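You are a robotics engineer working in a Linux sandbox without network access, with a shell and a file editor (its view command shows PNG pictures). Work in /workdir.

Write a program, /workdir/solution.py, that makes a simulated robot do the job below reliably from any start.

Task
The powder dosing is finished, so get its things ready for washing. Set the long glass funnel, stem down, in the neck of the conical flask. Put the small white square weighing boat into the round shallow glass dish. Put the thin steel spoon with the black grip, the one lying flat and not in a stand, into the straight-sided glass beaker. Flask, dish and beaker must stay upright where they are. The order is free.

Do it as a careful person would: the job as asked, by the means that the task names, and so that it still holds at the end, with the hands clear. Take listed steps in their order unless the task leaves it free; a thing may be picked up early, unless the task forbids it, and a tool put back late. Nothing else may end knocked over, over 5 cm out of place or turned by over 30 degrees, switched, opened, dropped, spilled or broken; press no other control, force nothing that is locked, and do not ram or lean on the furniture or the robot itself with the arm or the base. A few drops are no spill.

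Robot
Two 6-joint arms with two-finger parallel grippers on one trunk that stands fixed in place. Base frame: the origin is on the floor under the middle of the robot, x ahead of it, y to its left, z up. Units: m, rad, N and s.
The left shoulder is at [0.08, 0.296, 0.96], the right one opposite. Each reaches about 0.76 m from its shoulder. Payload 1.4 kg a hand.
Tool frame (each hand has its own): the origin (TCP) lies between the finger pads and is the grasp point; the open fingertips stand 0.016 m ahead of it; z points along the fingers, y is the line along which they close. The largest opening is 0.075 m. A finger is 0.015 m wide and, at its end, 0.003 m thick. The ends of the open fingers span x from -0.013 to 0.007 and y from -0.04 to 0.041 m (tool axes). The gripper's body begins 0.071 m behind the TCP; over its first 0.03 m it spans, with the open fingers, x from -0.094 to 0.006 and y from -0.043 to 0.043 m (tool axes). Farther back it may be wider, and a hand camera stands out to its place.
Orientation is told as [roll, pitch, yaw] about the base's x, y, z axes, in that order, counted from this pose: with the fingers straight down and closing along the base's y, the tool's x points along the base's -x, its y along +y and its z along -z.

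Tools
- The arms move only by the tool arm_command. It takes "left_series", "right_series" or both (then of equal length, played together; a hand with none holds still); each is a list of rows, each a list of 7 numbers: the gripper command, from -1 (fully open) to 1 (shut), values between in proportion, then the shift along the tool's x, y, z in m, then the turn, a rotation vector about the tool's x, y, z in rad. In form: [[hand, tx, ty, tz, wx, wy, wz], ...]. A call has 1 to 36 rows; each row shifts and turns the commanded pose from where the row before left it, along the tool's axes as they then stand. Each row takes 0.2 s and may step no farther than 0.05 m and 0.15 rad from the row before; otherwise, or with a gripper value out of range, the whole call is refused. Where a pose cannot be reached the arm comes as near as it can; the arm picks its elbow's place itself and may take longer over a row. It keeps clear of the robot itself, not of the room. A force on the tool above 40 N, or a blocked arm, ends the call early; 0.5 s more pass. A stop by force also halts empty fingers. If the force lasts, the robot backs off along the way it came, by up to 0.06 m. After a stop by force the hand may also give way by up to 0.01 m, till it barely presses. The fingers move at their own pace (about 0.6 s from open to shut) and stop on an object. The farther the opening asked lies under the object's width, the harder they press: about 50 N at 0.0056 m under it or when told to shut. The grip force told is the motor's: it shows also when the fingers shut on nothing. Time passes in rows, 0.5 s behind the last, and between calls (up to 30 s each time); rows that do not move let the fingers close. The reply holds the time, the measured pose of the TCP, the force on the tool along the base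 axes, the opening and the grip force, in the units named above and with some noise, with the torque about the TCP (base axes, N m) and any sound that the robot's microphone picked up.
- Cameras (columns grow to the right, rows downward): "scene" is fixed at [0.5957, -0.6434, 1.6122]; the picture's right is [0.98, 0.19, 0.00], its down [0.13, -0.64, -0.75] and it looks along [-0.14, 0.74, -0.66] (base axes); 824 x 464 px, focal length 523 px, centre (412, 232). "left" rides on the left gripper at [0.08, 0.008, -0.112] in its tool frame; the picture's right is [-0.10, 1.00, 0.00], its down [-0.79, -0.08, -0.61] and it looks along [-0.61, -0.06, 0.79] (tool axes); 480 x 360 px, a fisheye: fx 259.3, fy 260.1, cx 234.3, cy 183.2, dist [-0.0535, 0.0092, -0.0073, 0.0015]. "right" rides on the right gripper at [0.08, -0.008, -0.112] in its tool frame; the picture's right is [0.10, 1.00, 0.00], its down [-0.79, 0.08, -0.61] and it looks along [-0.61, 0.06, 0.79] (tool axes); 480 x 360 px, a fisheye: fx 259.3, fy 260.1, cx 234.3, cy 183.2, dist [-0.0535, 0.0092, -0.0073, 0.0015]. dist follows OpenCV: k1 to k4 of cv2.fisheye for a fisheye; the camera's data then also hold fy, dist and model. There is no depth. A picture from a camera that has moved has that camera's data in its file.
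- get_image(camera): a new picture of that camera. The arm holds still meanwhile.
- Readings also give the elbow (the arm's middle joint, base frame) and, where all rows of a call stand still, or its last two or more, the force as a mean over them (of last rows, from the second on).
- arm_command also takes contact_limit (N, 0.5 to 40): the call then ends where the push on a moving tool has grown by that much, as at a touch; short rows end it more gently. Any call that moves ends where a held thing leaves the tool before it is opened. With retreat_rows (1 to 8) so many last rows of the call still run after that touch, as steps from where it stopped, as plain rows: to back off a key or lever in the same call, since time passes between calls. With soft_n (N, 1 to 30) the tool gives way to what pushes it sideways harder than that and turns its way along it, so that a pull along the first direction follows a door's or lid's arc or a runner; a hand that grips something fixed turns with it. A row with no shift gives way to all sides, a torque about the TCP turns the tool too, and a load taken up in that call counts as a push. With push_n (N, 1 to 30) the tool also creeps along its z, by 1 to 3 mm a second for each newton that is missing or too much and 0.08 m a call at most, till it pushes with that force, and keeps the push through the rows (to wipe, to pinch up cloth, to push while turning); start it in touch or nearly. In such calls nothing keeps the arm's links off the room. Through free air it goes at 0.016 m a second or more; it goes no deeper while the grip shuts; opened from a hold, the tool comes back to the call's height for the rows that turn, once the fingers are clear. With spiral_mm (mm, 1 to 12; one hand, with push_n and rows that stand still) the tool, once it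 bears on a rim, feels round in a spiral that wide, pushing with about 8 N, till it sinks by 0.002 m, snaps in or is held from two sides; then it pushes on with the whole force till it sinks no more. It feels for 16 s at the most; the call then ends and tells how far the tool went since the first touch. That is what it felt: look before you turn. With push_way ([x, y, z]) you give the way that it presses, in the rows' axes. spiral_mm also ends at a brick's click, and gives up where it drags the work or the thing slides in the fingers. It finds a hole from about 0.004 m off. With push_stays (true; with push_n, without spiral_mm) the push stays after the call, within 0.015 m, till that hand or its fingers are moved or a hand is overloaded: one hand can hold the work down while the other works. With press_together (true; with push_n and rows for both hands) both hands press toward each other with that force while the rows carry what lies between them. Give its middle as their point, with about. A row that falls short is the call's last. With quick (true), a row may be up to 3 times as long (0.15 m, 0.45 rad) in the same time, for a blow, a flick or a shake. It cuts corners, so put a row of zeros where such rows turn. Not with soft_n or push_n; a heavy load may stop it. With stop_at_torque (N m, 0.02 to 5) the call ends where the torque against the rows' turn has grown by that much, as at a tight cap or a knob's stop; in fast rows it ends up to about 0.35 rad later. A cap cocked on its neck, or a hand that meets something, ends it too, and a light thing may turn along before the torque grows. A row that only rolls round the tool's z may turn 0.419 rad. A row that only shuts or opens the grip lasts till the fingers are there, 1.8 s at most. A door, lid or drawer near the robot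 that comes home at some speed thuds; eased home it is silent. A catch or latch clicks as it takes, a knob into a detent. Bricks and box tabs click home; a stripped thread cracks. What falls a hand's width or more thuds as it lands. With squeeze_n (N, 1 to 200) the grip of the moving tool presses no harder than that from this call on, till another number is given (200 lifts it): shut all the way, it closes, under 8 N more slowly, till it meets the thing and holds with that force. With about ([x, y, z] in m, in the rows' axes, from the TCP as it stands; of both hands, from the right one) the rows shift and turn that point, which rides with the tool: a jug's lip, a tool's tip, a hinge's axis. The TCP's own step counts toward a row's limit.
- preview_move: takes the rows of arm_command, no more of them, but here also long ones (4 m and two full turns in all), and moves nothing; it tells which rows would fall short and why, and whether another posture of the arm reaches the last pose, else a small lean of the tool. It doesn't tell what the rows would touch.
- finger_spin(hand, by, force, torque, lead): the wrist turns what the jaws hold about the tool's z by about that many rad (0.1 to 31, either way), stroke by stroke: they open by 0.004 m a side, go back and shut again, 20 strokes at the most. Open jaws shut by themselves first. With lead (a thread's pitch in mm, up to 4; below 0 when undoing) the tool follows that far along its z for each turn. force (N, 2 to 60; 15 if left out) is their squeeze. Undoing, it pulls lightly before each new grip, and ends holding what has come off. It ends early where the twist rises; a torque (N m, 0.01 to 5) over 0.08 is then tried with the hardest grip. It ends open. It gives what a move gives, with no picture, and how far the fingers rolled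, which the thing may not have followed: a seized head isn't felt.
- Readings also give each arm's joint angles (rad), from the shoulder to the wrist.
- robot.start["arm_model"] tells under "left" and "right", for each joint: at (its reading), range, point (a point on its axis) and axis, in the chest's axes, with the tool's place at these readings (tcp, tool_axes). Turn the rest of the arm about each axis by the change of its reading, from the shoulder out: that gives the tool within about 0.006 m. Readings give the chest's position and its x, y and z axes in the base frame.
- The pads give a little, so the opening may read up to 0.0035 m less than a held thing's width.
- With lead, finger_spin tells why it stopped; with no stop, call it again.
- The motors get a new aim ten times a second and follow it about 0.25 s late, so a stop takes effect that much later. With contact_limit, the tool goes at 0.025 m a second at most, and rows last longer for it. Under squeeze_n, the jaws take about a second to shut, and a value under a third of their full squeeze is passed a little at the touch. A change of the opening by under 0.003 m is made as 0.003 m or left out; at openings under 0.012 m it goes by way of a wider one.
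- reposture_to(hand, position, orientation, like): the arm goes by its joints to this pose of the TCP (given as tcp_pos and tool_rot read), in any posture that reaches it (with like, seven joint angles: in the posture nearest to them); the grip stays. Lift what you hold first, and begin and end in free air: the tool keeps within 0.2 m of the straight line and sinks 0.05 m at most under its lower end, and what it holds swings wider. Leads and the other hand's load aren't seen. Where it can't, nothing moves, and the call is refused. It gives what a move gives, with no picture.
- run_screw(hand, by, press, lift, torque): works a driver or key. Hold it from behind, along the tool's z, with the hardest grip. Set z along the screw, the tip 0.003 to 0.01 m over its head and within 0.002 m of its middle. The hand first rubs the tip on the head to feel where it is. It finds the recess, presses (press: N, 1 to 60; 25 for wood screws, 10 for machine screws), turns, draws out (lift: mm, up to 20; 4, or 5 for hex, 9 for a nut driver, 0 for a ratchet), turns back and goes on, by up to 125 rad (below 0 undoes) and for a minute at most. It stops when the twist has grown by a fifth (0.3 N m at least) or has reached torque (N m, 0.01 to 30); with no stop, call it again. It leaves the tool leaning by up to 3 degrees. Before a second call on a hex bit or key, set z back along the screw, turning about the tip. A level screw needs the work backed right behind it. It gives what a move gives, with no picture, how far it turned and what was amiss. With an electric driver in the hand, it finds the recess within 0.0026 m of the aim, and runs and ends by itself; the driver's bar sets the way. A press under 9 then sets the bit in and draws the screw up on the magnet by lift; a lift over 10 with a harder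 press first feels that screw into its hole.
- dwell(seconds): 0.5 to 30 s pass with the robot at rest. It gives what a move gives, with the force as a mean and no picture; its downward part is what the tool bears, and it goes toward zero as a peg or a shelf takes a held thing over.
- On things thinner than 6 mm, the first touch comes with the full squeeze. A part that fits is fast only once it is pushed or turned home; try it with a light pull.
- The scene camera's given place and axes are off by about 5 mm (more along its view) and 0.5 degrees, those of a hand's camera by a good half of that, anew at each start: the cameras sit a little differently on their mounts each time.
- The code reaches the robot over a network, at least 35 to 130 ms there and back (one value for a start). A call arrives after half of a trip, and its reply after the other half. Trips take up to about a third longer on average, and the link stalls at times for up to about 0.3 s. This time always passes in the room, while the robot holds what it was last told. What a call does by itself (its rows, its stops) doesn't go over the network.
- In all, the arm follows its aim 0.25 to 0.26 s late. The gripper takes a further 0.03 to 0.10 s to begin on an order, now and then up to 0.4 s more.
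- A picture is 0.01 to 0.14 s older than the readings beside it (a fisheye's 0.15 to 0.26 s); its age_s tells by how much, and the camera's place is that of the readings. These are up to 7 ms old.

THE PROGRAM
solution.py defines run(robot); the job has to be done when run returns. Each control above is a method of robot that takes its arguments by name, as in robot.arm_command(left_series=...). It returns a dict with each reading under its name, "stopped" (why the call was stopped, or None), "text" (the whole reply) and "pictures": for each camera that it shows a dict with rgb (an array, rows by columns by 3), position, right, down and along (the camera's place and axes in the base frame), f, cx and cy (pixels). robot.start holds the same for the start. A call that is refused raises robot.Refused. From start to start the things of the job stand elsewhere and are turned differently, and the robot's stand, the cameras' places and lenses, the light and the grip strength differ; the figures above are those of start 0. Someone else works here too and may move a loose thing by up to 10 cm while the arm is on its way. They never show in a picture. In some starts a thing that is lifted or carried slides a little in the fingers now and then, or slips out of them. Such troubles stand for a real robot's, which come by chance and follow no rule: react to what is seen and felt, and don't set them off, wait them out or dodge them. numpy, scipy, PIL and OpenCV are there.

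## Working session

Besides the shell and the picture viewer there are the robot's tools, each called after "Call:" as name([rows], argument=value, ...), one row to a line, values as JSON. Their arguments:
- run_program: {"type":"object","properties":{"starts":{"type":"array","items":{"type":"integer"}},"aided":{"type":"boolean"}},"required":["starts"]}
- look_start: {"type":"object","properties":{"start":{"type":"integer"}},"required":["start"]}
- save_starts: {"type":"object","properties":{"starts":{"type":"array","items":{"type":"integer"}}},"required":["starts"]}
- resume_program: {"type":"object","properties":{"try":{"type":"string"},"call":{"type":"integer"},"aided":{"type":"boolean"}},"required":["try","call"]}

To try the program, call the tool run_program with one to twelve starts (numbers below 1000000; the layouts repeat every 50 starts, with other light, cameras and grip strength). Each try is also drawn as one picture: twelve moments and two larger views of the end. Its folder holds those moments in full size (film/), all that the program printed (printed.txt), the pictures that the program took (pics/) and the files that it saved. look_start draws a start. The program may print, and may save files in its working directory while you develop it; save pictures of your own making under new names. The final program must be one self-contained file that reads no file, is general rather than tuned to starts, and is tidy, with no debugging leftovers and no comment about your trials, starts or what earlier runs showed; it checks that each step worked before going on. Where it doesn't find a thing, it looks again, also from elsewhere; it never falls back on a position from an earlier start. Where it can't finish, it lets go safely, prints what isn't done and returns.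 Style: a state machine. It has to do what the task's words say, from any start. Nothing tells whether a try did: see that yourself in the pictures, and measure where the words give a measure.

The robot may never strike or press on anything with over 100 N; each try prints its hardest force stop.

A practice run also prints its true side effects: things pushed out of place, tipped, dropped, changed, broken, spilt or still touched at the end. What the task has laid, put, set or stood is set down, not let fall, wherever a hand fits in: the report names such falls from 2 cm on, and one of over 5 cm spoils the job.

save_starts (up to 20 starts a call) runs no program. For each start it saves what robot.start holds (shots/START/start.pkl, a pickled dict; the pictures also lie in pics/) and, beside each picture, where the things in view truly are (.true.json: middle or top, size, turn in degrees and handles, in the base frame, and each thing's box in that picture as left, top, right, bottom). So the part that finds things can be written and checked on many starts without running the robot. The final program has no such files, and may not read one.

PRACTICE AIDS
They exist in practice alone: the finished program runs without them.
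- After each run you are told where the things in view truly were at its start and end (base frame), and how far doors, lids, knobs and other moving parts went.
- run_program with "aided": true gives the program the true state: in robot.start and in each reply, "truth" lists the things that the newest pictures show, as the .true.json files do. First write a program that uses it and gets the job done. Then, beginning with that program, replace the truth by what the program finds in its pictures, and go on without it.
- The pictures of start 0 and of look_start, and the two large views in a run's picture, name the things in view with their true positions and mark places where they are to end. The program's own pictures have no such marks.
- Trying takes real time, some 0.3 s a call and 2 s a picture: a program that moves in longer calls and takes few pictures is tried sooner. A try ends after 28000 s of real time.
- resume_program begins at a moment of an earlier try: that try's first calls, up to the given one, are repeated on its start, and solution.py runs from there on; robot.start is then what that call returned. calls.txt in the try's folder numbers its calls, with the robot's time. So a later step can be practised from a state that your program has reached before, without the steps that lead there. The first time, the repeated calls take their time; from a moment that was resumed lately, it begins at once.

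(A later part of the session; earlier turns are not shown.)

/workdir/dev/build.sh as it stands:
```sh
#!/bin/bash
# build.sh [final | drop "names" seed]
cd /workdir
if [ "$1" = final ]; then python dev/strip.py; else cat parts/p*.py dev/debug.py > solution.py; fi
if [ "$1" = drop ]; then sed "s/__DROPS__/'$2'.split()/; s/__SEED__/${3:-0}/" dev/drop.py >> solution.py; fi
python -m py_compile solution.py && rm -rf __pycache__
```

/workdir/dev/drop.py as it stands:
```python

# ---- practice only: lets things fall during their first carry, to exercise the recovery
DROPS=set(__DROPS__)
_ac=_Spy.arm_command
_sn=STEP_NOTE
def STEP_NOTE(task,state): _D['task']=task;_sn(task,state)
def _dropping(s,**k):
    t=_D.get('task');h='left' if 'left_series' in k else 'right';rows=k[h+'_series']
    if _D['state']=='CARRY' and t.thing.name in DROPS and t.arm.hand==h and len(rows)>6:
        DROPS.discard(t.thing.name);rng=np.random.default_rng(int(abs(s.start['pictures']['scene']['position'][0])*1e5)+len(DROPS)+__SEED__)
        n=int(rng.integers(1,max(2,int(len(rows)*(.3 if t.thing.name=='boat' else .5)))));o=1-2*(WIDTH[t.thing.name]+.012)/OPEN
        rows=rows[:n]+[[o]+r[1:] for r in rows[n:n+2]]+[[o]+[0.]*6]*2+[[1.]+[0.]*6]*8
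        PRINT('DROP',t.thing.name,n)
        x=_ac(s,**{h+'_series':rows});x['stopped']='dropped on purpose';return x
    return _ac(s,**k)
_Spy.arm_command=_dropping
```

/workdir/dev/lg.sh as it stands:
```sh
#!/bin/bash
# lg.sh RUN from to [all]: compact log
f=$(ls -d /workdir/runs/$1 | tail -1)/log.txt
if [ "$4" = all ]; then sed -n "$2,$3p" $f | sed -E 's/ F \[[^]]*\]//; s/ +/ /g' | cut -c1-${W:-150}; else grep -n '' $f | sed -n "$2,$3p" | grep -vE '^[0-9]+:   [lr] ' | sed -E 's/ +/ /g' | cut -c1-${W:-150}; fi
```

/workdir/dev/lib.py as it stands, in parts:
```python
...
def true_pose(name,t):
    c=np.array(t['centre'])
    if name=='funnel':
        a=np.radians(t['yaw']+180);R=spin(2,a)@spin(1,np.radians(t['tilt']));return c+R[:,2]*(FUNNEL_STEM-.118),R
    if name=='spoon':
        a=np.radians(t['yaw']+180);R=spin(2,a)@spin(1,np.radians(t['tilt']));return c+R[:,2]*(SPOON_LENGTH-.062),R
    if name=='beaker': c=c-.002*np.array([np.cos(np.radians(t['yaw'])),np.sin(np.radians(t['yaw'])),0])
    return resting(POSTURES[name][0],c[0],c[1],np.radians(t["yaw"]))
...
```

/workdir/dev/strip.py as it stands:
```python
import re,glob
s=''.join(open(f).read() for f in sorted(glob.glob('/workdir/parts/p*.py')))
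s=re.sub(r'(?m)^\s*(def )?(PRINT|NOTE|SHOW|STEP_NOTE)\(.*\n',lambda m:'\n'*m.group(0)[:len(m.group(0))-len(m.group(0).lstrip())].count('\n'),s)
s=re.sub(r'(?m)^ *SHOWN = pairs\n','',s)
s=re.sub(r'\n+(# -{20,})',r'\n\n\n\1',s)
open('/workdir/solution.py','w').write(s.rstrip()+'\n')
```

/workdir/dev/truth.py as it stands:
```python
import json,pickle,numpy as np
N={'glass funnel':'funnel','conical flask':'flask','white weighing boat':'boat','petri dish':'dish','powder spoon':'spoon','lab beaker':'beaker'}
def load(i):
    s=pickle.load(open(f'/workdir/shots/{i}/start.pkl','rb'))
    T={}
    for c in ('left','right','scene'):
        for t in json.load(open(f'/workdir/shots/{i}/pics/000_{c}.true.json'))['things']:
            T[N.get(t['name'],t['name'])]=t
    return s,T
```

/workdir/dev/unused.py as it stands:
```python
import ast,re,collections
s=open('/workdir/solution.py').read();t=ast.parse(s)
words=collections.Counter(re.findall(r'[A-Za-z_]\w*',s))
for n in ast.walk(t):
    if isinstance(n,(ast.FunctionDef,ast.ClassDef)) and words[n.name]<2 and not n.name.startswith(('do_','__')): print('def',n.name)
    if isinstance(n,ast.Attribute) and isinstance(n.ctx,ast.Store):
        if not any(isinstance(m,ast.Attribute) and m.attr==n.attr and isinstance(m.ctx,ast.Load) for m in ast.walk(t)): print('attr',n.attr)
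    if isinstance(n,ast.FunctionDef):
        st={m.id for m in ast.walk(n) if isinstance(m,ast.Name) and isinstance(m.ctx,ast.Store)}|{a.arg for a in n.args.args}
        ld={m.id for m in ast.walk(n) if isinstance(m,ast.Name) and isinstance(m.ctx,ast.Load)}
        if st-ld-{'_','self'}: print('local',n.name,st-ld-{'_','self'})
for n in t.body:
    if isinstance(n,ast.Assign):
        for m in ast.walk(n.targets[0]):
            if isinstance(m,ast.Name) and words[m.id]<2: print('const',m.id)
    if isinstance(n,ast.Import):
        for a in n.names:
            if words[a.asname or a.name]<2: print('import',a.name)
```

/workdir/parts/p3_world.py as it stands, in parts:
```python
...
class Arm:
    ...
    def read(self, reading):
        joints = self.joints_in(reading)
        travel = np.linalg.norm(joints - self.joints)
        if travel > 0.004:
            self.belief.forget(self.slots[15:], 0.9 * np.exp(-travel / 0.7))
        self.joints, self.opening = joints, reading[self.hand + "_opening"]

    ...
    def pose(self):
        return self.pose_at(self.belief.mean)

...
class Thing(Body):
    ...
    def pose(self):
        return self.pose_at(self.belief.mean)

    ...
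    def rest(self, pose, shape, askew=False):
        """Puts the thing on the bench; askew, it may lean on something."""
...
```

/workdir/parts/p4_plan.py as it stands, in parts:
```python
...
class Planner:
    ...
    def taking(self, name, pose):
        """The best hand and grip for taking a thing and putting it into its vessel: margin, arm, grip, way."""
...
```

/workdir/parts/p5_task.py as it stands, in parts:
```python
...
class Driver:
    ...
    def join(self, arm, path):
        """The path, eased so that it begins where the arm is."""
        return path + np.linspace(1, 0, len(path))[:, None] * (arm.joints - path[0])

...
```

```bash
cd /workdir; dev/build.sh final; python dev/unused.py; grep -nE 'PRINT|NOTE|SHOW|truth|open\(|pickle' solution.py; awk 'length>120' solution.py | wc -l; grep -nE '^\s*$' solution.py | wc -l; grep -n -B2 -A2 'self.track(\*pair' solution.py; tail -22 solution.py; grep -n '^# ---' -B3 solution.py | head -40; md5sum solution.py
```

```text
0
251
838-                          if thing.holder is not self.arms.get(view.name, False)]
839-        for surplus in (CLEARLY, 0):
840:            pairs = [pair for pair in pairs if not self.track(*pair, surplus)]
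841-        for view in views:
842-            if view.name in self.arms and not self.load_of(self.arms[view.name]):
                self.driver.glide(arm, above(arm.pose()))
        self.park_both()
        return State.SURVEY

    def do_finish(self):
        self.park_both()
        self.driver.look("scene", *SIDE)
        placed_things = [self.world.things[name] for name in sorted(self.done)]
        for thing in placed_things:
            thing.sought = thing.missed()
        if any(thing.sought for thing in placed_things):
            self.driver.look("scene", *SIDE)
        for thing in placed_things:
            if thing.seen() and not self.is_in(thing):
                self.done.remove(thing.name)
                raise Trouble(f"the {thing.name} is no longer in the {VESSEL[thing.name]}")
        self.done.update(name for name in VESSEL if self.is_in(self.world.things[name]))
        return State.DONE


def run(robot):
    Task(robot).run()
20-DEG = np.pi / 180
21-
22-
23:# ---------------------------------------------------------------------------------- geometry
--
85-    return np.r_[np.broadcast_to(shift, 3), np.broadcast_to(angle, 3)]
86-
87-
88:# --------------------------------------------------------------------------- the robot's body
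--
168-    return np.concatenate([centres, np.broadcast_to(balls[:, 3:], centres.shape[:-1] + (1,))], -1)
169-
170-
171:# ------------------------------------------------------------------------ outlines of things
--
285-    return np.arctan2(-pose[1][0, 1], pose[1][1, 1])
286-
287-
288:# ---------------------------------------------------------------------------------- pictures
--
533-        return offsets, weights, slopes, points @ camera[1].T + camera[0]
534-
535-
536:# ---------------------------------------------------------------------- what the robot knows
--
876-                self.track(view, thing)
877-
878-
879:# ---------------------------------------------------------------------------------- planning
--
1185-        return path
1186-
1187-
1188:# ------------------------------------------------------------------------------------ moving
--
1292-            self.open_to(arm, OPEN)
1293-
1294-
1295:# ----------------------------------------------------------------------------- state machine
e09a35eabd6a6513a2947d93a33f2478  solution.py
```

Call:
run_program(starts=[85,86,87,88,89,110,102,105])

```text
start 85: the program ran to its end; ended at 239 s after 108 calls; force stops 0; side effects: none; picture: runs/028_start85/film.png
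truly, at the start (base frame, m): glass funnel middle [0.495, 0.05, 0.934], turned 180.0 degrees; conical flask middle [0.529, -0.059, 0.982], turned 5.0 degrees; white weighing boat middle [0.39, 0.241, 0.915], turned 15.0 degrees; petri dish middle [0.526, 0.228, 0.917], turned -18.0 degrees; powder spoon middle [0.46, -0.15, 0.924], turned -179.0 degrees; lab beaker middle [0.625, -0.201, 0.957], turned 35.0 degrees; balance power key middle [0.677, 0.295, 0.959], slid to -0.0 (shut 0.0, open 0.002); balance front door middle [0.642, 0.47, 1.099], slid to 0.0 (shut 0.0, open 0.16)
truly, at the end (base frame, m): glass funnel middle [0.524, -0.056, 1.032], turned -107.0 degrees; conical flask middle [0.529, -0.059, 0.982], turned 5.0 degrees; white weighing boat middle [0.527, 0.229, 0.919], turned -8.0 degrees; petri dish middle [0.526, 0.228, 0.917], turned -19.0 degrees; powder spoon middle [0.46, -0.15, 0.924], turned -179.0 degrees; lab beaker middle [0.625, -0.201, 0.957], turned 35.0 degrees; balance front door middle [0.642, 0.47, 1.099], slid to 0.0 (shut 0.0, open 0.16); acrylic cabinet door middle [0.708, -0.332, 1.163], turned to 0.0 degrees (shut 0.0, open 100.0)
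truly, parts that move: balance power key slides from 0 (shut) to 2 (open) mm: -0 at the start, -0 to -0 on the way, -0 at the end; balance front door slides from 0 (shut) to 160 (open) mm: 0 at the start, 0 to 0 on the way, 0 at the end; acrylic cabinet door turns from 0 (shut) to 100 (open) degrees: 0 at the start, 0 to 0 on the way, 0 at the end; weighing pan slides from 0 (shut) to 3 (open) mm: 0 at the start, 0 to 0 on the way, 0 at the end; balance far door slides from 0 (shut) to 160 (open) mm: 0 at the start, 0 to 0 on the way, 0 at the end; middle acrylic tray slides from 0 (shut) to 170 (open) mm: 0 at the start, 0 to 0 on the way, 0 at the end; lower acrylic tray slides from 0 (shut) to 170 (open) mm: 0 at the start, 0 to 0 on the way, 0 at the end; balance tare key slides from 0 (shut) to 2 (open) mm: -0 at the start, -0 to -0 on the way, -0 at the end
Could not lift the thing: the left arm stopped: stopped in row 6 (left hand): the held thing left the tool; the commanded pose is now the measured one
The boat is in the dish.
NOT DONE: the spoon has not been seen in the beaker.
The funnel is in the flask.

start 86: the program ran to its end; ended at 242 s after 140 calls; force stops 0; side effects: none; picture: runs/028_start86/film.png
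truly, at the start (base frame, m): glass funnel middle [0.545, 0.0, 0.934], turned 180.0 degrees; conical flask middle [0.613, -0.108, 0.982], turned -105.0 degrees; white weighing boat middle [0.497, 0.119, 0.915], turned 77.0 degrees; petri dish middle [0.621, 0.124, 0.917], turned -24.0 degrees; powder spoon middle [0.51, -0.2, 0.924], turned -179.0 degrees; lab beaker middle [0.625, -0.327, 0.957], turned -101.0 degrees; balance power key middle [0.727, 0.245, 0.959], slid to -0.0 (shut 0.0, open 0.002)
truly, at the end (base frame, m): glass funnel middle [0.613, -0.108, 1.029], turned 164.0 degrees; conical flask middle [0.614, -0.107, 0.982], turned -105.0 degrees; white weighing boat middle [0.62, 0.122, 0.919], turned 72.0 degrees; petri dish middle [0.621, 0.124, 0.917], turned -24.0 degrees; powder spoon middle [0.622, -0.327, 0.972], turned 180.0 degrees; lab beaker middle [0.625, -0.327, 0.957], turned -101.0 degrees; balance front door middle [0.692, 0.42, 1.099], slid to 0.0 (shut 0.0, open 0.16)
truly, parts that move: balance power key slides from 0 (shut) to 2 (open) mm: -0 at the start, -0 to -0 on the way, -0 at the end; balance front door slides from 0 (shut) to 160 (open) mm: 0 at the start, 0 to 0 on the way, 0 at the end; weighing pan slides from 0 (shut) to 3 (open) mm: 0 at the start, 0 to 0 on the way, 0 at the end; balance far door slides from 0 (shut) to 160 (open) mm: 0 at the start, 0 to 0 on the way, 0 at the end; balance tare key slides from 0 (shut) to 2 (open) mm: -0 at the start, -0 to -0 on the way, -0 at the end; balance calibrate key slides from 0 (shut) to 2 (open) mm: -0 at the start, -0 to -0 on the way, -0 at the end; balance print key slides from 0 (shut) to 2 (open) mm: -0 at the start, -0 to -0 on the way, -0 at the end; acrylic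 cabinet door turns from 0 (shut) to 100 (open) degrees: 0 at the start, 0 to 0 on the way, 0 at the end
The boat is in the dish.
The spoon is in the beaker.
The funnel is in the flask.

start 87: the program ran to its end; ended at 224 s after 129 calls; force stops 0; side effects: none; picture: runs/028_start87/film.png
truly, at the start (base frame, m): glass funnel middle [0.495, 0.0, 0.934], turned 180.0 degrees; conical flask middle [0.683, -0.026, 0.982], turned -84.0 degrees; white weighing boat middle [0.537, 0.359, 0.915], turned 112.0 degrees; petri dish middle [0.589, 0.12, 0.917], turned 98.0 degrees; powder spoon middle [0.46, -0.2, 0.924], turned -179.0 degrees; lab beaker middle [0.604, -0.174, 0.957], turned 22.0 degrees; balance front door middle [0.642, 0.42, 1.099], slid to 0.0 (shut 0.0, open 0.16); balance power key middle [0.677, 0.245, 0.959], slid to -0.0 (shut 0.0, open 0.002); balance tare key middle [0.717, 0.245, 0.959], slid to -0.0 (shut 0.0, open 0.002); analytical balance middle [0.737, 0.392, 1.072], turned -90.0 degrees
truly, at the end (base frame, m): glass funnel middle [0.683, -0.025, 1.029], turned 156.0 degrees; conical flask middle [0.683, -0.026, 0.982], turned -84.0 degrees; white weighing boat middle [0.587, 0.119, 0.919], turned 73.0 degrees; petri dish middle [0.589, 0.12, 0.917], turned 98.0 degrees; powder spoon middle [0.604, -0.173, 0.972], turned -129.0 degrees; lab beaker middle [0.604, -0.174, 0.957], turned 22.0 degrees; balance front door middle [0.642, 0.42, 1.099], slid to 0.0 (shut 0.0, open 0.16); acrylic cabinet door middle [0.708, -0.382, 1.163], turned to 0.0 degrees (shut 0.0, open 100.0)
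truly, parts that move: balance front door slides from 0 (shut) to 160 (open) mm: 0 at the start, 0 to 0 on the way, 0 at the end; balance power key slides from 0 (shut) to 2 (open) mm: -0 at the start, -0 to -0 on the way, -0 at the end; balance tare key slides from 0 (shut) to 2 (open) mm: -0 at the start, -0 to -0 on the way, -0 at the end; acrylic cabinet door turns from 0 (shut) to 100 (open) degrees: 0 at the start, 0 to 0 on the way, 0 at the end; weighing pan slides from 0 (shut) to 3 (open) mm: 0 at the start, 0 to 0 on the way, 0 at the end; balance far door slides from 0 (shut) to 160 (open) mm: 0 at the start, 0 to 0 on the way, 0 at the end; balance calibrate key slides from 0 (shut) to 2 (open) mm: -0 at the start, -0 to -0 on the way, -0 at the end; balance print key slides from 0 (shut) to 2 (open) mm: -0 at the start, -0 to -0 on the way, -0 at the end
The boat is in the dish.
The spoon is in the beaker.
The funnel is in the flask.

start 88: the program ran to its end; ended at 209 s after 120 calls; force stops 0; side effects: none; picture: runs/028_start88/film.png
truly, at the start (base frame, m): glass funnel middle [0.495, -0.05, 0.934], turned 180.0 degrees; conical flask middle [0.691, -0.142, 0.982], turned 175.0 degrees; white weighing boat middle [0.388, 0.27, 0.915], turned -61.0 degrees; petri dish middle [0.496, 0.078, 0.917], turned -99.0 degrees; powder spoon middle [0.46, -0.25, 0.924], turned -179.0 degrees; lab beaker middle [0.592, -0.359, 0.957], turned -32.0 degrees; balance front door middle [0.642, 0.37, 1.099], slid to 0.0 (shut 0.0, open 0.16); balance power key middle [0.677, 0.195, 0.959], slid to -0.0 (shut 0.0, open 0.002); analytical balance cord middle [0.578, 0.602, 0.919]; balance tare key middle [0.717, 0.195, 0.959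], slid to -0.0 (shut 0.0, open 0.002); analytical balance middle [0.737, 0.342, 1.072], turned -90.0 degrees; glass vial middle [0.737, 0.378, 1.034], turned -90.0 degrees; weighing pan middle [0.737, 0.379, 0.998], slid to 0.0 (shut 0.0, open 0.003)
truly, at the end (base frame, m): glass funnel middle [0.69, -0.141, 1.029], turned 160.0 degrees; conical flask middle [0.691, -0.142, 0.982], turned 175.0 degrees; white weighing boat middle [0.495, 0.077, 0.919], turned -118.0 degrees; petri dish middle [0.496, 0.078, 0.917], turned -99.0 degrees; powder spoon middle [0.591, -0.365, 0.972], turned 159.0 degrees; lab beaker middle [0.592, -0.359, 0.957], turned -32.0 degrees; balance front door middle [0.642, 0.37, 1.099], slid to 0.0 (shut 0.0, open 0.16); balance power key middle [0.677, 0.195, 0.959], slid to -0.0 (shut 0.0, open 0.002); acrylic cabinet door middle [0.708, -0.432, 1.163], turned to 0.0 degrees (shut 0.0, open 100.0)
truly, parts that move: balance front door slides from 0 (shut) to 160 (open) mm: 0 at the start, 0 to 0 on the way, 0 at the end; balance power key slides from 0 (shut) to 2 (open) mm: -0 at the start, -0 to -0 on the way, -0 at the end; balance tare key slides from 0 (shut) to 2 (open) mm: -0 at the start, -0 to -0 on the way, -0 at the end; weighing pan slides from 0 (shut) to 3 (open) mm: 0 at the start, 0 to 0 on the way, 0 at the end; acrylic cabinet door turns from 0 (shut) to 100 (open) degrees: 0 at the start, 0 to 0 on the way, 0 at the end; balance calibrate key slides from 0 (shut) to 2 (open) mm: -0 at the start, -0 to -0 on the way, -0 at the end; balance print key slides from 0 (shut) to 2 (open) mm: -0 at the start, -0 to -0 on the way, -0 at the end; lower acrylic tray slides from 0 (shut) to 170 (open) mm: 0 at the start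, 0 to 0 on the way, 0 at the end
The boat is in the dish.
The spoon is in the beaker.
The funnel is in the flask.

start 89: the program ran to its end; ended at 220 s after 124 calls; force stops 0; side effects: none; picture: runs/028_start89/film.png
truly, at the start (base frame, m): glass funnel middle [0.495, 0.05, 0.934], turned 180.0 degrees; conical flask middle [0.691, 0.018, 0.982], turned -101.0 degrees; white weighing boat middle [0.441, 0.402, 0.915], turned -172.0 degrees; petri dish middle [0.561, 0.214, 0.917], turned 13.0 degrees; powder spoon middle [0.46, -0.15, 0.924], turned -179.0 degrees; lab beaker middle [0.639, -0.257, 0.957], turned 4.0 degrees; balance front door middle [0.642, 0.47, 1.099], slid to 0.0 (shut 0.0, open 0.16)
truly, at the end (base frame, m): glass funnel middle [0.695, 0.018, 1.032], turned 155.0 degrees; conical flask middle [0.691, 0.018, 0.982], turned -101.0 degrees; white weighing boat middle [0.565, 0.213, 0.919], turned 169.0 degrees; petri dish middle [0.561, 0.214, 0.917], turned 13.0 degrees; powder spoon middle [0.638, -0.255, 0.972], turned -163.0 degrees; lab beaker middle [0.639, -0.257, 0.957], turned 4.0 degrees; balance front door middle [0.642, 0.47, 1.099], slid to 0.0 (shut 0.0, open 0.16); acrylic cabinet door middle [0.708, -0.332, 1.163], turned to 0.0 degrees (shut 0.0, open 100.0)
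truly, parts that move: balance front door slides from 0 (shut) to 160 (open) mm: 0 at the start, 0 to 0 on the way, 0 at the end; acrylic cabinet door turns from 0 (shut) to 100 (open) degrees: 0 at the start, 0 to 0 on the way, 0 at the end; weighing pan slides from 0 (shut) to 3 (open) mm: 0 at the start, 0 to 0 on the way, 0 at the end; balance far door slides from 0 (shut) to 160 (open) mm: 0 at the start, 0 to 0 on the way, 0 at the end; balance power key slides from 0 (shut) to 2 (open) mm: -0 at the start, -0 to -0 on the way, -0 at the end; balance tare key slides from 0 (shut) to 2 (open) mm: -0 at the start, -0 to -0 on the way, -0 at the end; lower acrylic tray slides from 0 (shut) to 170 (open) mm: 0 at the start, 0 to 0 on the way, 0 at the end; balance calibrate key slides from 0 (shut) to 2 (open) mm: -0 at the start, -0 to -0 on the way, -0 at the end
The boat is in the dish.
The spoon is in the beaker.
The funnel is in the flask.

start 110: the program ran to its end; ended at 404 s after 182 calls; force stops 0; side effects: none; picture: runs/028_start110/film.png
truly, at the start (base frame, m): glass funnel middle [0.495, 0.0, 0.934], turned 180.0 degrees; conical flask middle [0.7, -0.015, 0.982], turned 172.0 degrees; white weighing boat middle [0.533, 0.319, 0.915], turned 165.0 degrees; petri dish middle [0.642, 0.118, 0.917], turned -4.0 degrees; powder spoon middle [0.46, -0.2, 0.924], turned -179.0 degrees; lab beaker middle [0.623, -0.127, 0.957], turned -53.0 degrees; balance front door middle [0.642, 0.42, 1.099], slid to 0.0 (shut 0.0, open 0.16); balance power key middle [0.677, 0.245, 0.959], slid to -0.0 (shut 0.0, open 0.002); analytical balance middle [0.737, 0.392, 1.072], turned -90.0 degrees; glass vial middle [0.737, 0.428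, 1.034], turned -90.0 degrees
truly, at the end (base frame, m): glass funnel middle [0.699, -0.016, 1.029], turned -144.0 degrees; conical flask middle [0.7, -0.015, 0.982], turned 172.0 degrees; white weighing boat middle [0.644, 0.115, 0.919], turned 162.0 degrees; petri dish middle [0.642, 0.118, 0.917], turned -4.0 degrees; powder spoon middle [0.621, -0.121, 0.972], turned -155.0 degrees; lab beaker middle [0.623, -0.127, 0.957], turned -53.0 degrees; balance front door middle [0.642, 0.42, 1.099], slid to 0.0 (shut 0.0, open 0.16); balance power key middle [0.677, 0.245, 0.959], slid to -0.0 (shut 0.0, open 0.002); acrylic cabinet door middle [0.708, -0.382, 1.163], turned to 0.0 degrees (shut 0.0, open 100.0)
truly, parts that move: balance front door slides from 0 (shut) to 160 (open) mm: 0 at the start, 0 to 0 on the way, 0 at the end; balance power key slides from 0 (shut) to 2 (open) mm: -0 at the start, -0 to -0 on the way, -0 at the end; acrylic cabinet door turns from 0 (shut) to 100 (open) degrees: 0 at the start, 0 to 0 on the way, 0 at the end; weighing pan slides from 0 (shut) to 3 (open) mm: 0 at the start, 0 to 0 on the way, 0 at the end; balance calibrate key slides from 0 (shut) to 2 (open) mm: -0 at the start, -0 to -0 on the way, -0 at the end; balance far door slides from 0 (shut) to 160 (open) mm: 0 at the start, 0 to 0 on the way, 0 at the end; balance tare key slides from 0 (shut) to 2 (open) mm: -0 at the start, -0 to -0 on the way, -0 at the end; balance print key slides from 0 (shut) to 2 (open) mm: -0 at the start, -0 to -0 on the way, -0 at the end
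Could not bring the thing over its vessel: the left arm stopped: stopped in row 7 (left hand): the held thing left the tool; the commanded pose is now the measured one
The boat is in the dish.
The spoon is in the beaker.
The funnel is in the flask.

start 102: the program ran to its end; ended at 223 s after 125 calls; force stops 0; side effects: none; picture: runs/028_start102/film.png
truly, at the start (base frame, m): glass funnel middle [0.495, 0.05, 0.934], turned 180.0 degrees; conical flask middle [0.692, 0.004, 0.982], turned 153.0 degrees; white weighing boat middle [0.46, 0.15, 0.915], turned 159.0 degrees; petri dish middle [0.538, 0.296, 0.917], turned -113.0 degrees; powder spoon middle [0.46, -0.15, 0.924], turned -179.0 degrees; lab beaker middle [0.587, -0.273, 0.957], turned 167.0 degrees; balance power key middle [0.677, 0.295, 0.959], slid to -0.0 (shut 0.0, open 0.002); balance front door middle [0.642, 0.47, 1.099], slid to 0.0 (shut 0.0, open 0.16); balance tare key middle [0.717, 0.295, 0.959], slid to -0.0 (shut 0.0, open 0.002)
truly, at the end (base frame, m): glass funnel middle [0.688, 0.002, 1.032], turned 156.0 degrees; conical flask middle [0.693, 0.006, 0.982], turned 152.0 degrees; white weighing boat middle [0.541, 0.296, 0.919], turned -179.0 degrees; petri dish middle [0.538, 0.296, 0.917], turned -113.0 degrees; powder spoon middle [0.58, -0.267, 0.972], turned -132.0 degrees; lab beaker middle [0.587, -0.273, 0.957], turned 167.0 degrees; balance front door middle [0.642, 0.47, 1.099], slid to 0.0 (shut 0.0, open 0.16); acrylic cabinet door middle [0.708, -0.332, 1.163], turned to 0.0 degrees (shut 0.0, open 100.0)
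truly, parts that move: balance power key slides from 0 (shut) to 2 (open) mm: -0 at the start, -0 to -0 on the way, -0 at the end; balance front door slides from 0 (shut) to 160 (open) mm: 0 at the start, 0 to 0 on the way, 0 at the end; balance tare key slides from 0 (shut) to 2 (open) mm: -0 at the start, -0 to -0 on the way, -0 at the end; acrylic cabinet door turns from 0 (shut) to 100 (open) degrees: 0 at the start, 0 to 0 on the way, 0 at the end; weighing pan slides from 0 (shut) to 3 (open) mm: 0 at the start, 0 to 0 on the way, 0 at the end; balance calibrate key slides from 0 (shut) to 2 (open) mm: -0 at the start, -0 to -0 on the way, -0 at the end; balance far door slides from 0 (shut) to 160 (open) mm: 0 at the start, 0 to 0 on the way, 0 at the end; lower acrylic tray slides from 0 (shut) to 170 (open) mm: 0 at the start, 0 to 0 on the way, 0 at the end
The boat is in the dish.
The spoon is in the beaker.
The funnel is in the flask.

start 105: the program ran to its end; ended at 248 s after 147 calls; force stops 0; side effects: none; picture: runs/028_start105/film.png
truly, at the start (base frame, m): glass funnel middle [0.545, 0.0, 0.934], turned 180.0 degrees; conical flask middle [0.734, -0.078, 0.982], turned 175.0 degrees; white weighing boat middle [0.443, 0.298, 0.915], turned 75.0 degrees; petri dish middle [0.589, 0.157, 0.917], turned -68.0 degrees; powder spoon middle [0.51, -0.2, 0.924], turned -179.0 degrees; lab beaker middle [0.621, -0.314, 0.957], turned -29.0 degrees; balance power key middle [0.727, 0.245, 0.959], slid to -0.0 (shut 0.0, open 0.002)
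truly, at the end (base frame, m): glass funnel middle [0.734, -0.078, 1.029], turned 146.0 degrees; conical flask middle [0.734, -0.078, 0.982], turned 175.0 degrees; white weighing boat middle [0.587, 0.154, 0.919], turned 74.0 degrees; petri dish middle [0.589, 0.157, 0.917], turned -68.0 degrees; powder spoon middle [0.62, -0.314, 0.971], turned 152.0 degrees; lab beaker middle [0.621, -0.314, 0.957], turned -28.0 degrees; balance front door middle [0.692, 0.42, 1.099], slid to 0.0 (shut 0.0, open 0.16)
truly, parts that move: balance power key slides from 0 (shut) to 2 (open) mm: -0 at the start, -0 to -0 on the way, -0 at the end; balance front door slides from 0 (shut) to 160 (open) mm: 0 at the start, 0 to 0 on the way, 0 at the end; balance tare key slides from 0 (shut) to 2 (open) mm: -0 at the start, -0 to -0 on the way, -0 at the end; weighing pan slides from 0 (shut) to 3 (open) mm: 0 at the start, 0 to 0 on the way, 0 at the end; balance calibrate key slides from 0 (shut) to 2 (open) mm: -0 at the start, -0 to -0 on the way, -0 at the end; balance print key slides from 0 (shut) to 2 (open) mm: -0 at the start, -0 to -0 on the way, -0 at the end; balance far door slides from 0 (shut) to 160 (open) mm: 0 at the start, 0 to 0 on the way, 0 at the end; acrylic cabinet door turns from 0 (shut) to 100 (open) degrees: 0 at the start, 0 to 0 on the way, 0 at the end
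Could not take hold of the thing: the boat is not between the fingers
The boat is in the dish.
The spoon is in the beaker.
The funnel is in the flask.
```

View /workdir/runs/028_start85/film.png

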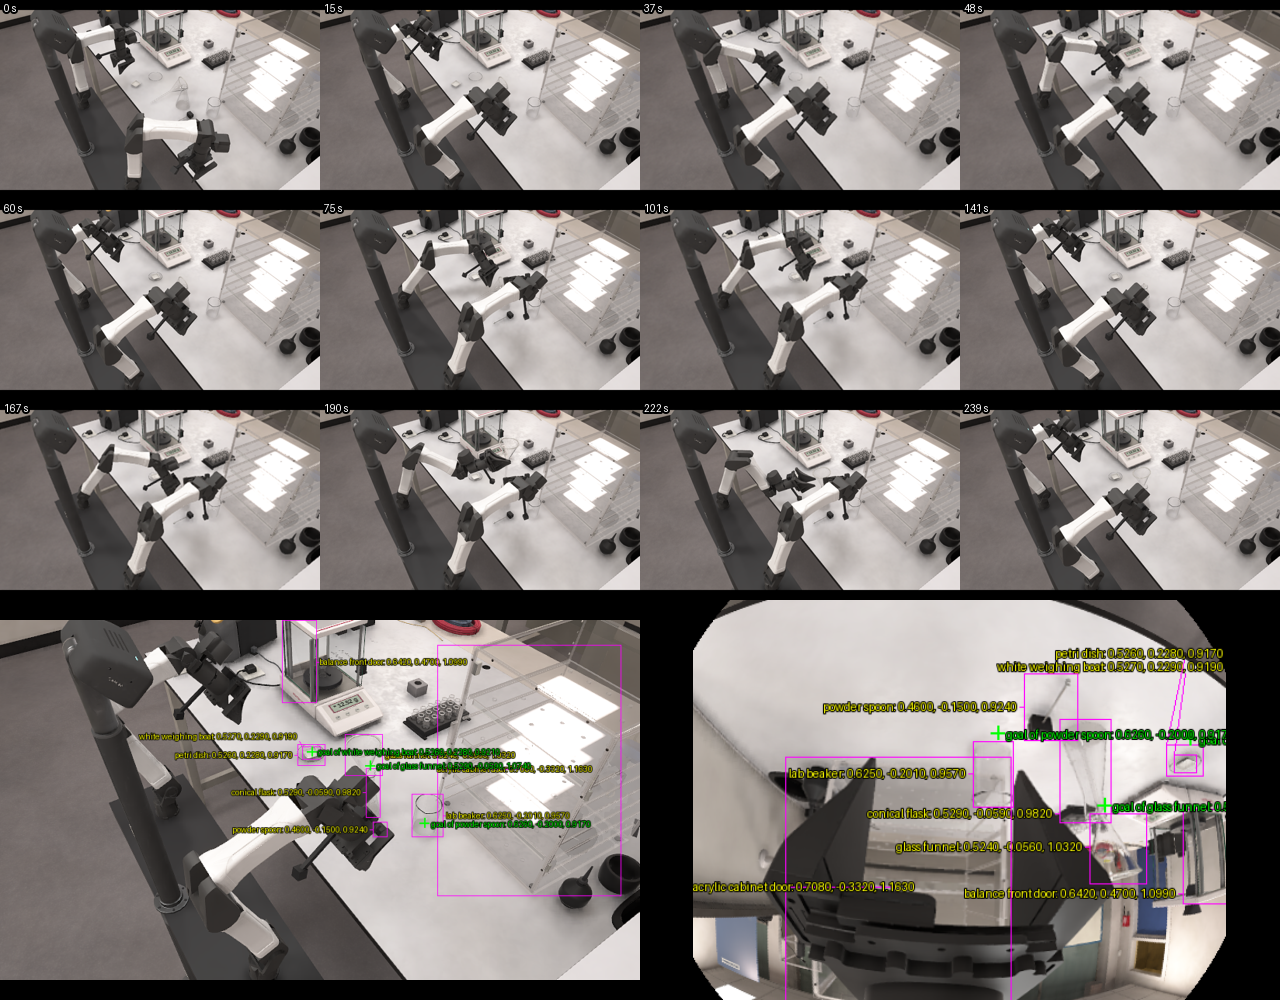

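```bash
cd /workdir; dev/build.sh; ls runs/028_start85 runs/028_start85/pics | head -30
```

```text
runs/028_start85:
calls.txt
film
film.png
pics
printed.txt
solution.py

runs/028_start85/pics:
000_left.json
000_left.png
000_right.json
000_right.png
000_scene.json
000_scene.png
004_scene.json
004_scene.png
005_left.json
005_left.png
006_right.json
006_right.png
007_scene.json
007_scene.png
009_scene.json
009_scene.png
010_left.json
010_left.png
013_scene.json
013_scene.png
014_left.json
```

Call:
run_program(starts=[85], aided=true)

```text
start 85: the program ran to its end; ended at 223 s after 119 calls; force stops 0; side effects: none; picture: runs/029_start85/film.png
truly, at the start (base frame, m): glass funnel middle [0.495, 0.05, 0.934], turned 180.0 degrees; conical flask middle [0.529, -0.059, 0.982], turned 5.0 degrees; white weighing boat middle [0.39, 0.241, 0.915], turned 15.0 degrees; petri dish middle [0.526, 0.228, 0.917], turned -18.0 degrees; powder spoon middle [0.46, -0.15, 0.924], turned -179.0 degrees; lab beaker middle [0.625, -0.201, 0.957], turned 35.0 degrees; balance power key middle [0.677, 0.295, 0.959], slid to -0.0 (shut 0.0, open 0.002); balance front door middle [0.642, 0.47, 1.099], slid to 0.0 (shut 0.0, open 0.16)
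truly, at the end (base frame, m): glass funnel middle [0.528, -0.06, 1.029], turned 142.0 degrees; conical flask middle [0.529, -0.059, 0.982], turned 5.0 degrees; white weighing boat middle [0.527, 0.227, 0.919], turned -8.0 degrees; petri dish middle [0.526, 0.228, 0.917], turned -18.0 degrees; powder spoon middle [0.46, -0.15, 0.924], turned -179.0 degrees; lab beaker middle [0.625, -0.201, 0.957], turned 35.0 degrees; balance front door middle [0.642, 0.47, 1.099], slid to 0.0 (shut 0.0, open 0.16); acrylic cabinet door middle [0.708, -0.332, 1.163], turned to 0.0 degrees (shut 0.0, open 100.0)
truly, parts that move: balance power key slides from 0 (shut) to 2 (open) mm: -0 at the start, -0 to -0 on the way, -0 at the end; balance front door slides from 0 (shut) to 160 (open) mm: 0 at the start, 0 to 0 on the way, 0 at the end; acrylic cabinet door turns from 0 (shut) to 100 (open) degrees: 0 at the start, 0 to 0 on the way, 0 at the end; weighing pan slides from 0 (shut) to 3 (open) mm: 0 at the start, 0 to 0 on the way, 0 at the end; balance far door slides from 0 (shut) to 160 (open) mm: 0 at the start, 0 to 0 on the way, 0 at the end; middle acrylic tray slides from 0 (shut) to 170 (open) mm: 0 at the start, 0 to 0 on the way, 0 at the end; lower acrylic tray slides from 0 (shut) to 170 (open) mm: 0 at the start, 0 to 0 on the way, 0 at the end; balance tare key slides from 0 (shut) to 2 (open) mm: -0 at the start, -0 to -0 on the way, -0 at the end
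Could not take hold of the thing: the boat is not between the fingers
Could not take hold of the thing: the fingers did not close on the funnel as planned
The boat is in the dish.
NOT DONE: the spoon has not been seen in the beaker.
The funnel is in the flask.
```

```bash
cd /workdir/dev; W=170 ./lg.sh 029_start85 1 400 | grep -E '==|^[0-9]+:(boat|spoon|funnel|relay|TROUBLE)|v[0-3] '
```

```text
1:== RAISE call 0
2:v0 scene bea .56F,.34TAKEN,.56 fun .49F,.27TAKEN,.49 fla .45F,.23TAKEN,.45 dis .69F,.42TAKEN,.69 spo .36?,.45F,.06TAKEN,.42 boa .38F,.16TAKEN,.38 |
5:== SURVEY call 2
6:v1 scene bea .56 dis .68 spo .37,.41?,.31? boa .38 |
7:v2 left bea .26,.25 fun .52 fla .35 dis .59 spo .11,.07,.11?,.15? boa .45 |
8:v3 right bea .35 fun .37 fla .42 dis .36 spo .43,.26?,.21? boa .34(.3),.33(.3) |
9:== CHOOSE call 5
10:boat 0.0199 left
11:== PREPARE call 5
13:== APPROACH call 6
21:== GRASP call 13
25:TROUBLE the boat is not between the fingers
26:== RECOVER call 16
31:== SURVEY call 20
35:== CHOOSE call 23
36:boat 0.0199 left
37:== PREPARE call 23
39:== APPROACH call 24
47:== GRASP call 31
55:== LIFT call 37
57:== CARRY call 38
60:== ALIGN call 39
63:== LOWER call 41
68:== RELEASE call 44
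71:== CHECK call 46
75:== CHOOSE call 48
78:spoon -inf None
79:funnel 0.0153 left
80:== PREPARE call 50
84:== APPROACH call 53
89:== GRASP call 57
99:TROUBLE the fingers did not close on the funnel as planned
100:== RECOVER call 65
106:== SURVEY call 70
110:== CHOOSE call 73
111:spoon -inf None
112:funnel 0.0153 left
113:== PREPARE call 73
117:== APPROACH call 76
122:== GRASP call 80
130:== LIFT call 86
132:== CARRY call 87
135:== ALIGN call 88
145:== LOWER call 96
154:== RELEASE call 103
162:== CHECK call 110
167:== CHOOSE call 113
171:spoon -inf None
172:== FINISH call 116
```

```bash
cd /workdir/dev; cat sh.py; python sh.py 029_start85 2 0 1 2 3; cat > t55.py <<'E'
import sys,numpy as np,glob,lib
from truth import load
G={};exec(''.join(open(f).read() for f in sorted(glob.glob(f'/workdir/parts/p*.py'))),G)
start,T=load(35)
W=G['World'](type('r',(),{'start':start}));P=G['Planner'](W)
for n,t in W.things.items(): t.rest(lib.true_pose(n,T[n]),n)
m,arm,grip,way=P.taking('spoon',W.things['spoon'].pose());print(m,arm and arm.hand,way,W.things['spoon'].pose())
E
python t55.py
```

```text
import sys,glob;from mont import mont
d=glob.glob(f'/workdir/runs/{sys.argv[1]}')[-1]
import cv2
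ims=[cv2.imread(f'{d}/v{int(k):03d}.jpg') for k in sys.argv[3:]];c=int(sys.argv[2]);w=1500//c
mont([cv2.resize(i,(w,int(i.shape[0]*w/i.shape[1])),interpolation=cv2.INTER_AREA) for i in ims],'/workdir/dev/z.png',cols=c)
0.015938805522652883 right [0.6956 0.384  0.    ] (array([ 0.5095, -0.1491,  0.924 ]), array([[ 0.    , -0.0175,  0.9998],
       [ 0.    ,  0.9998,  0.0175],
       [-1.    ,  0.    ,  0.    ]]))
```

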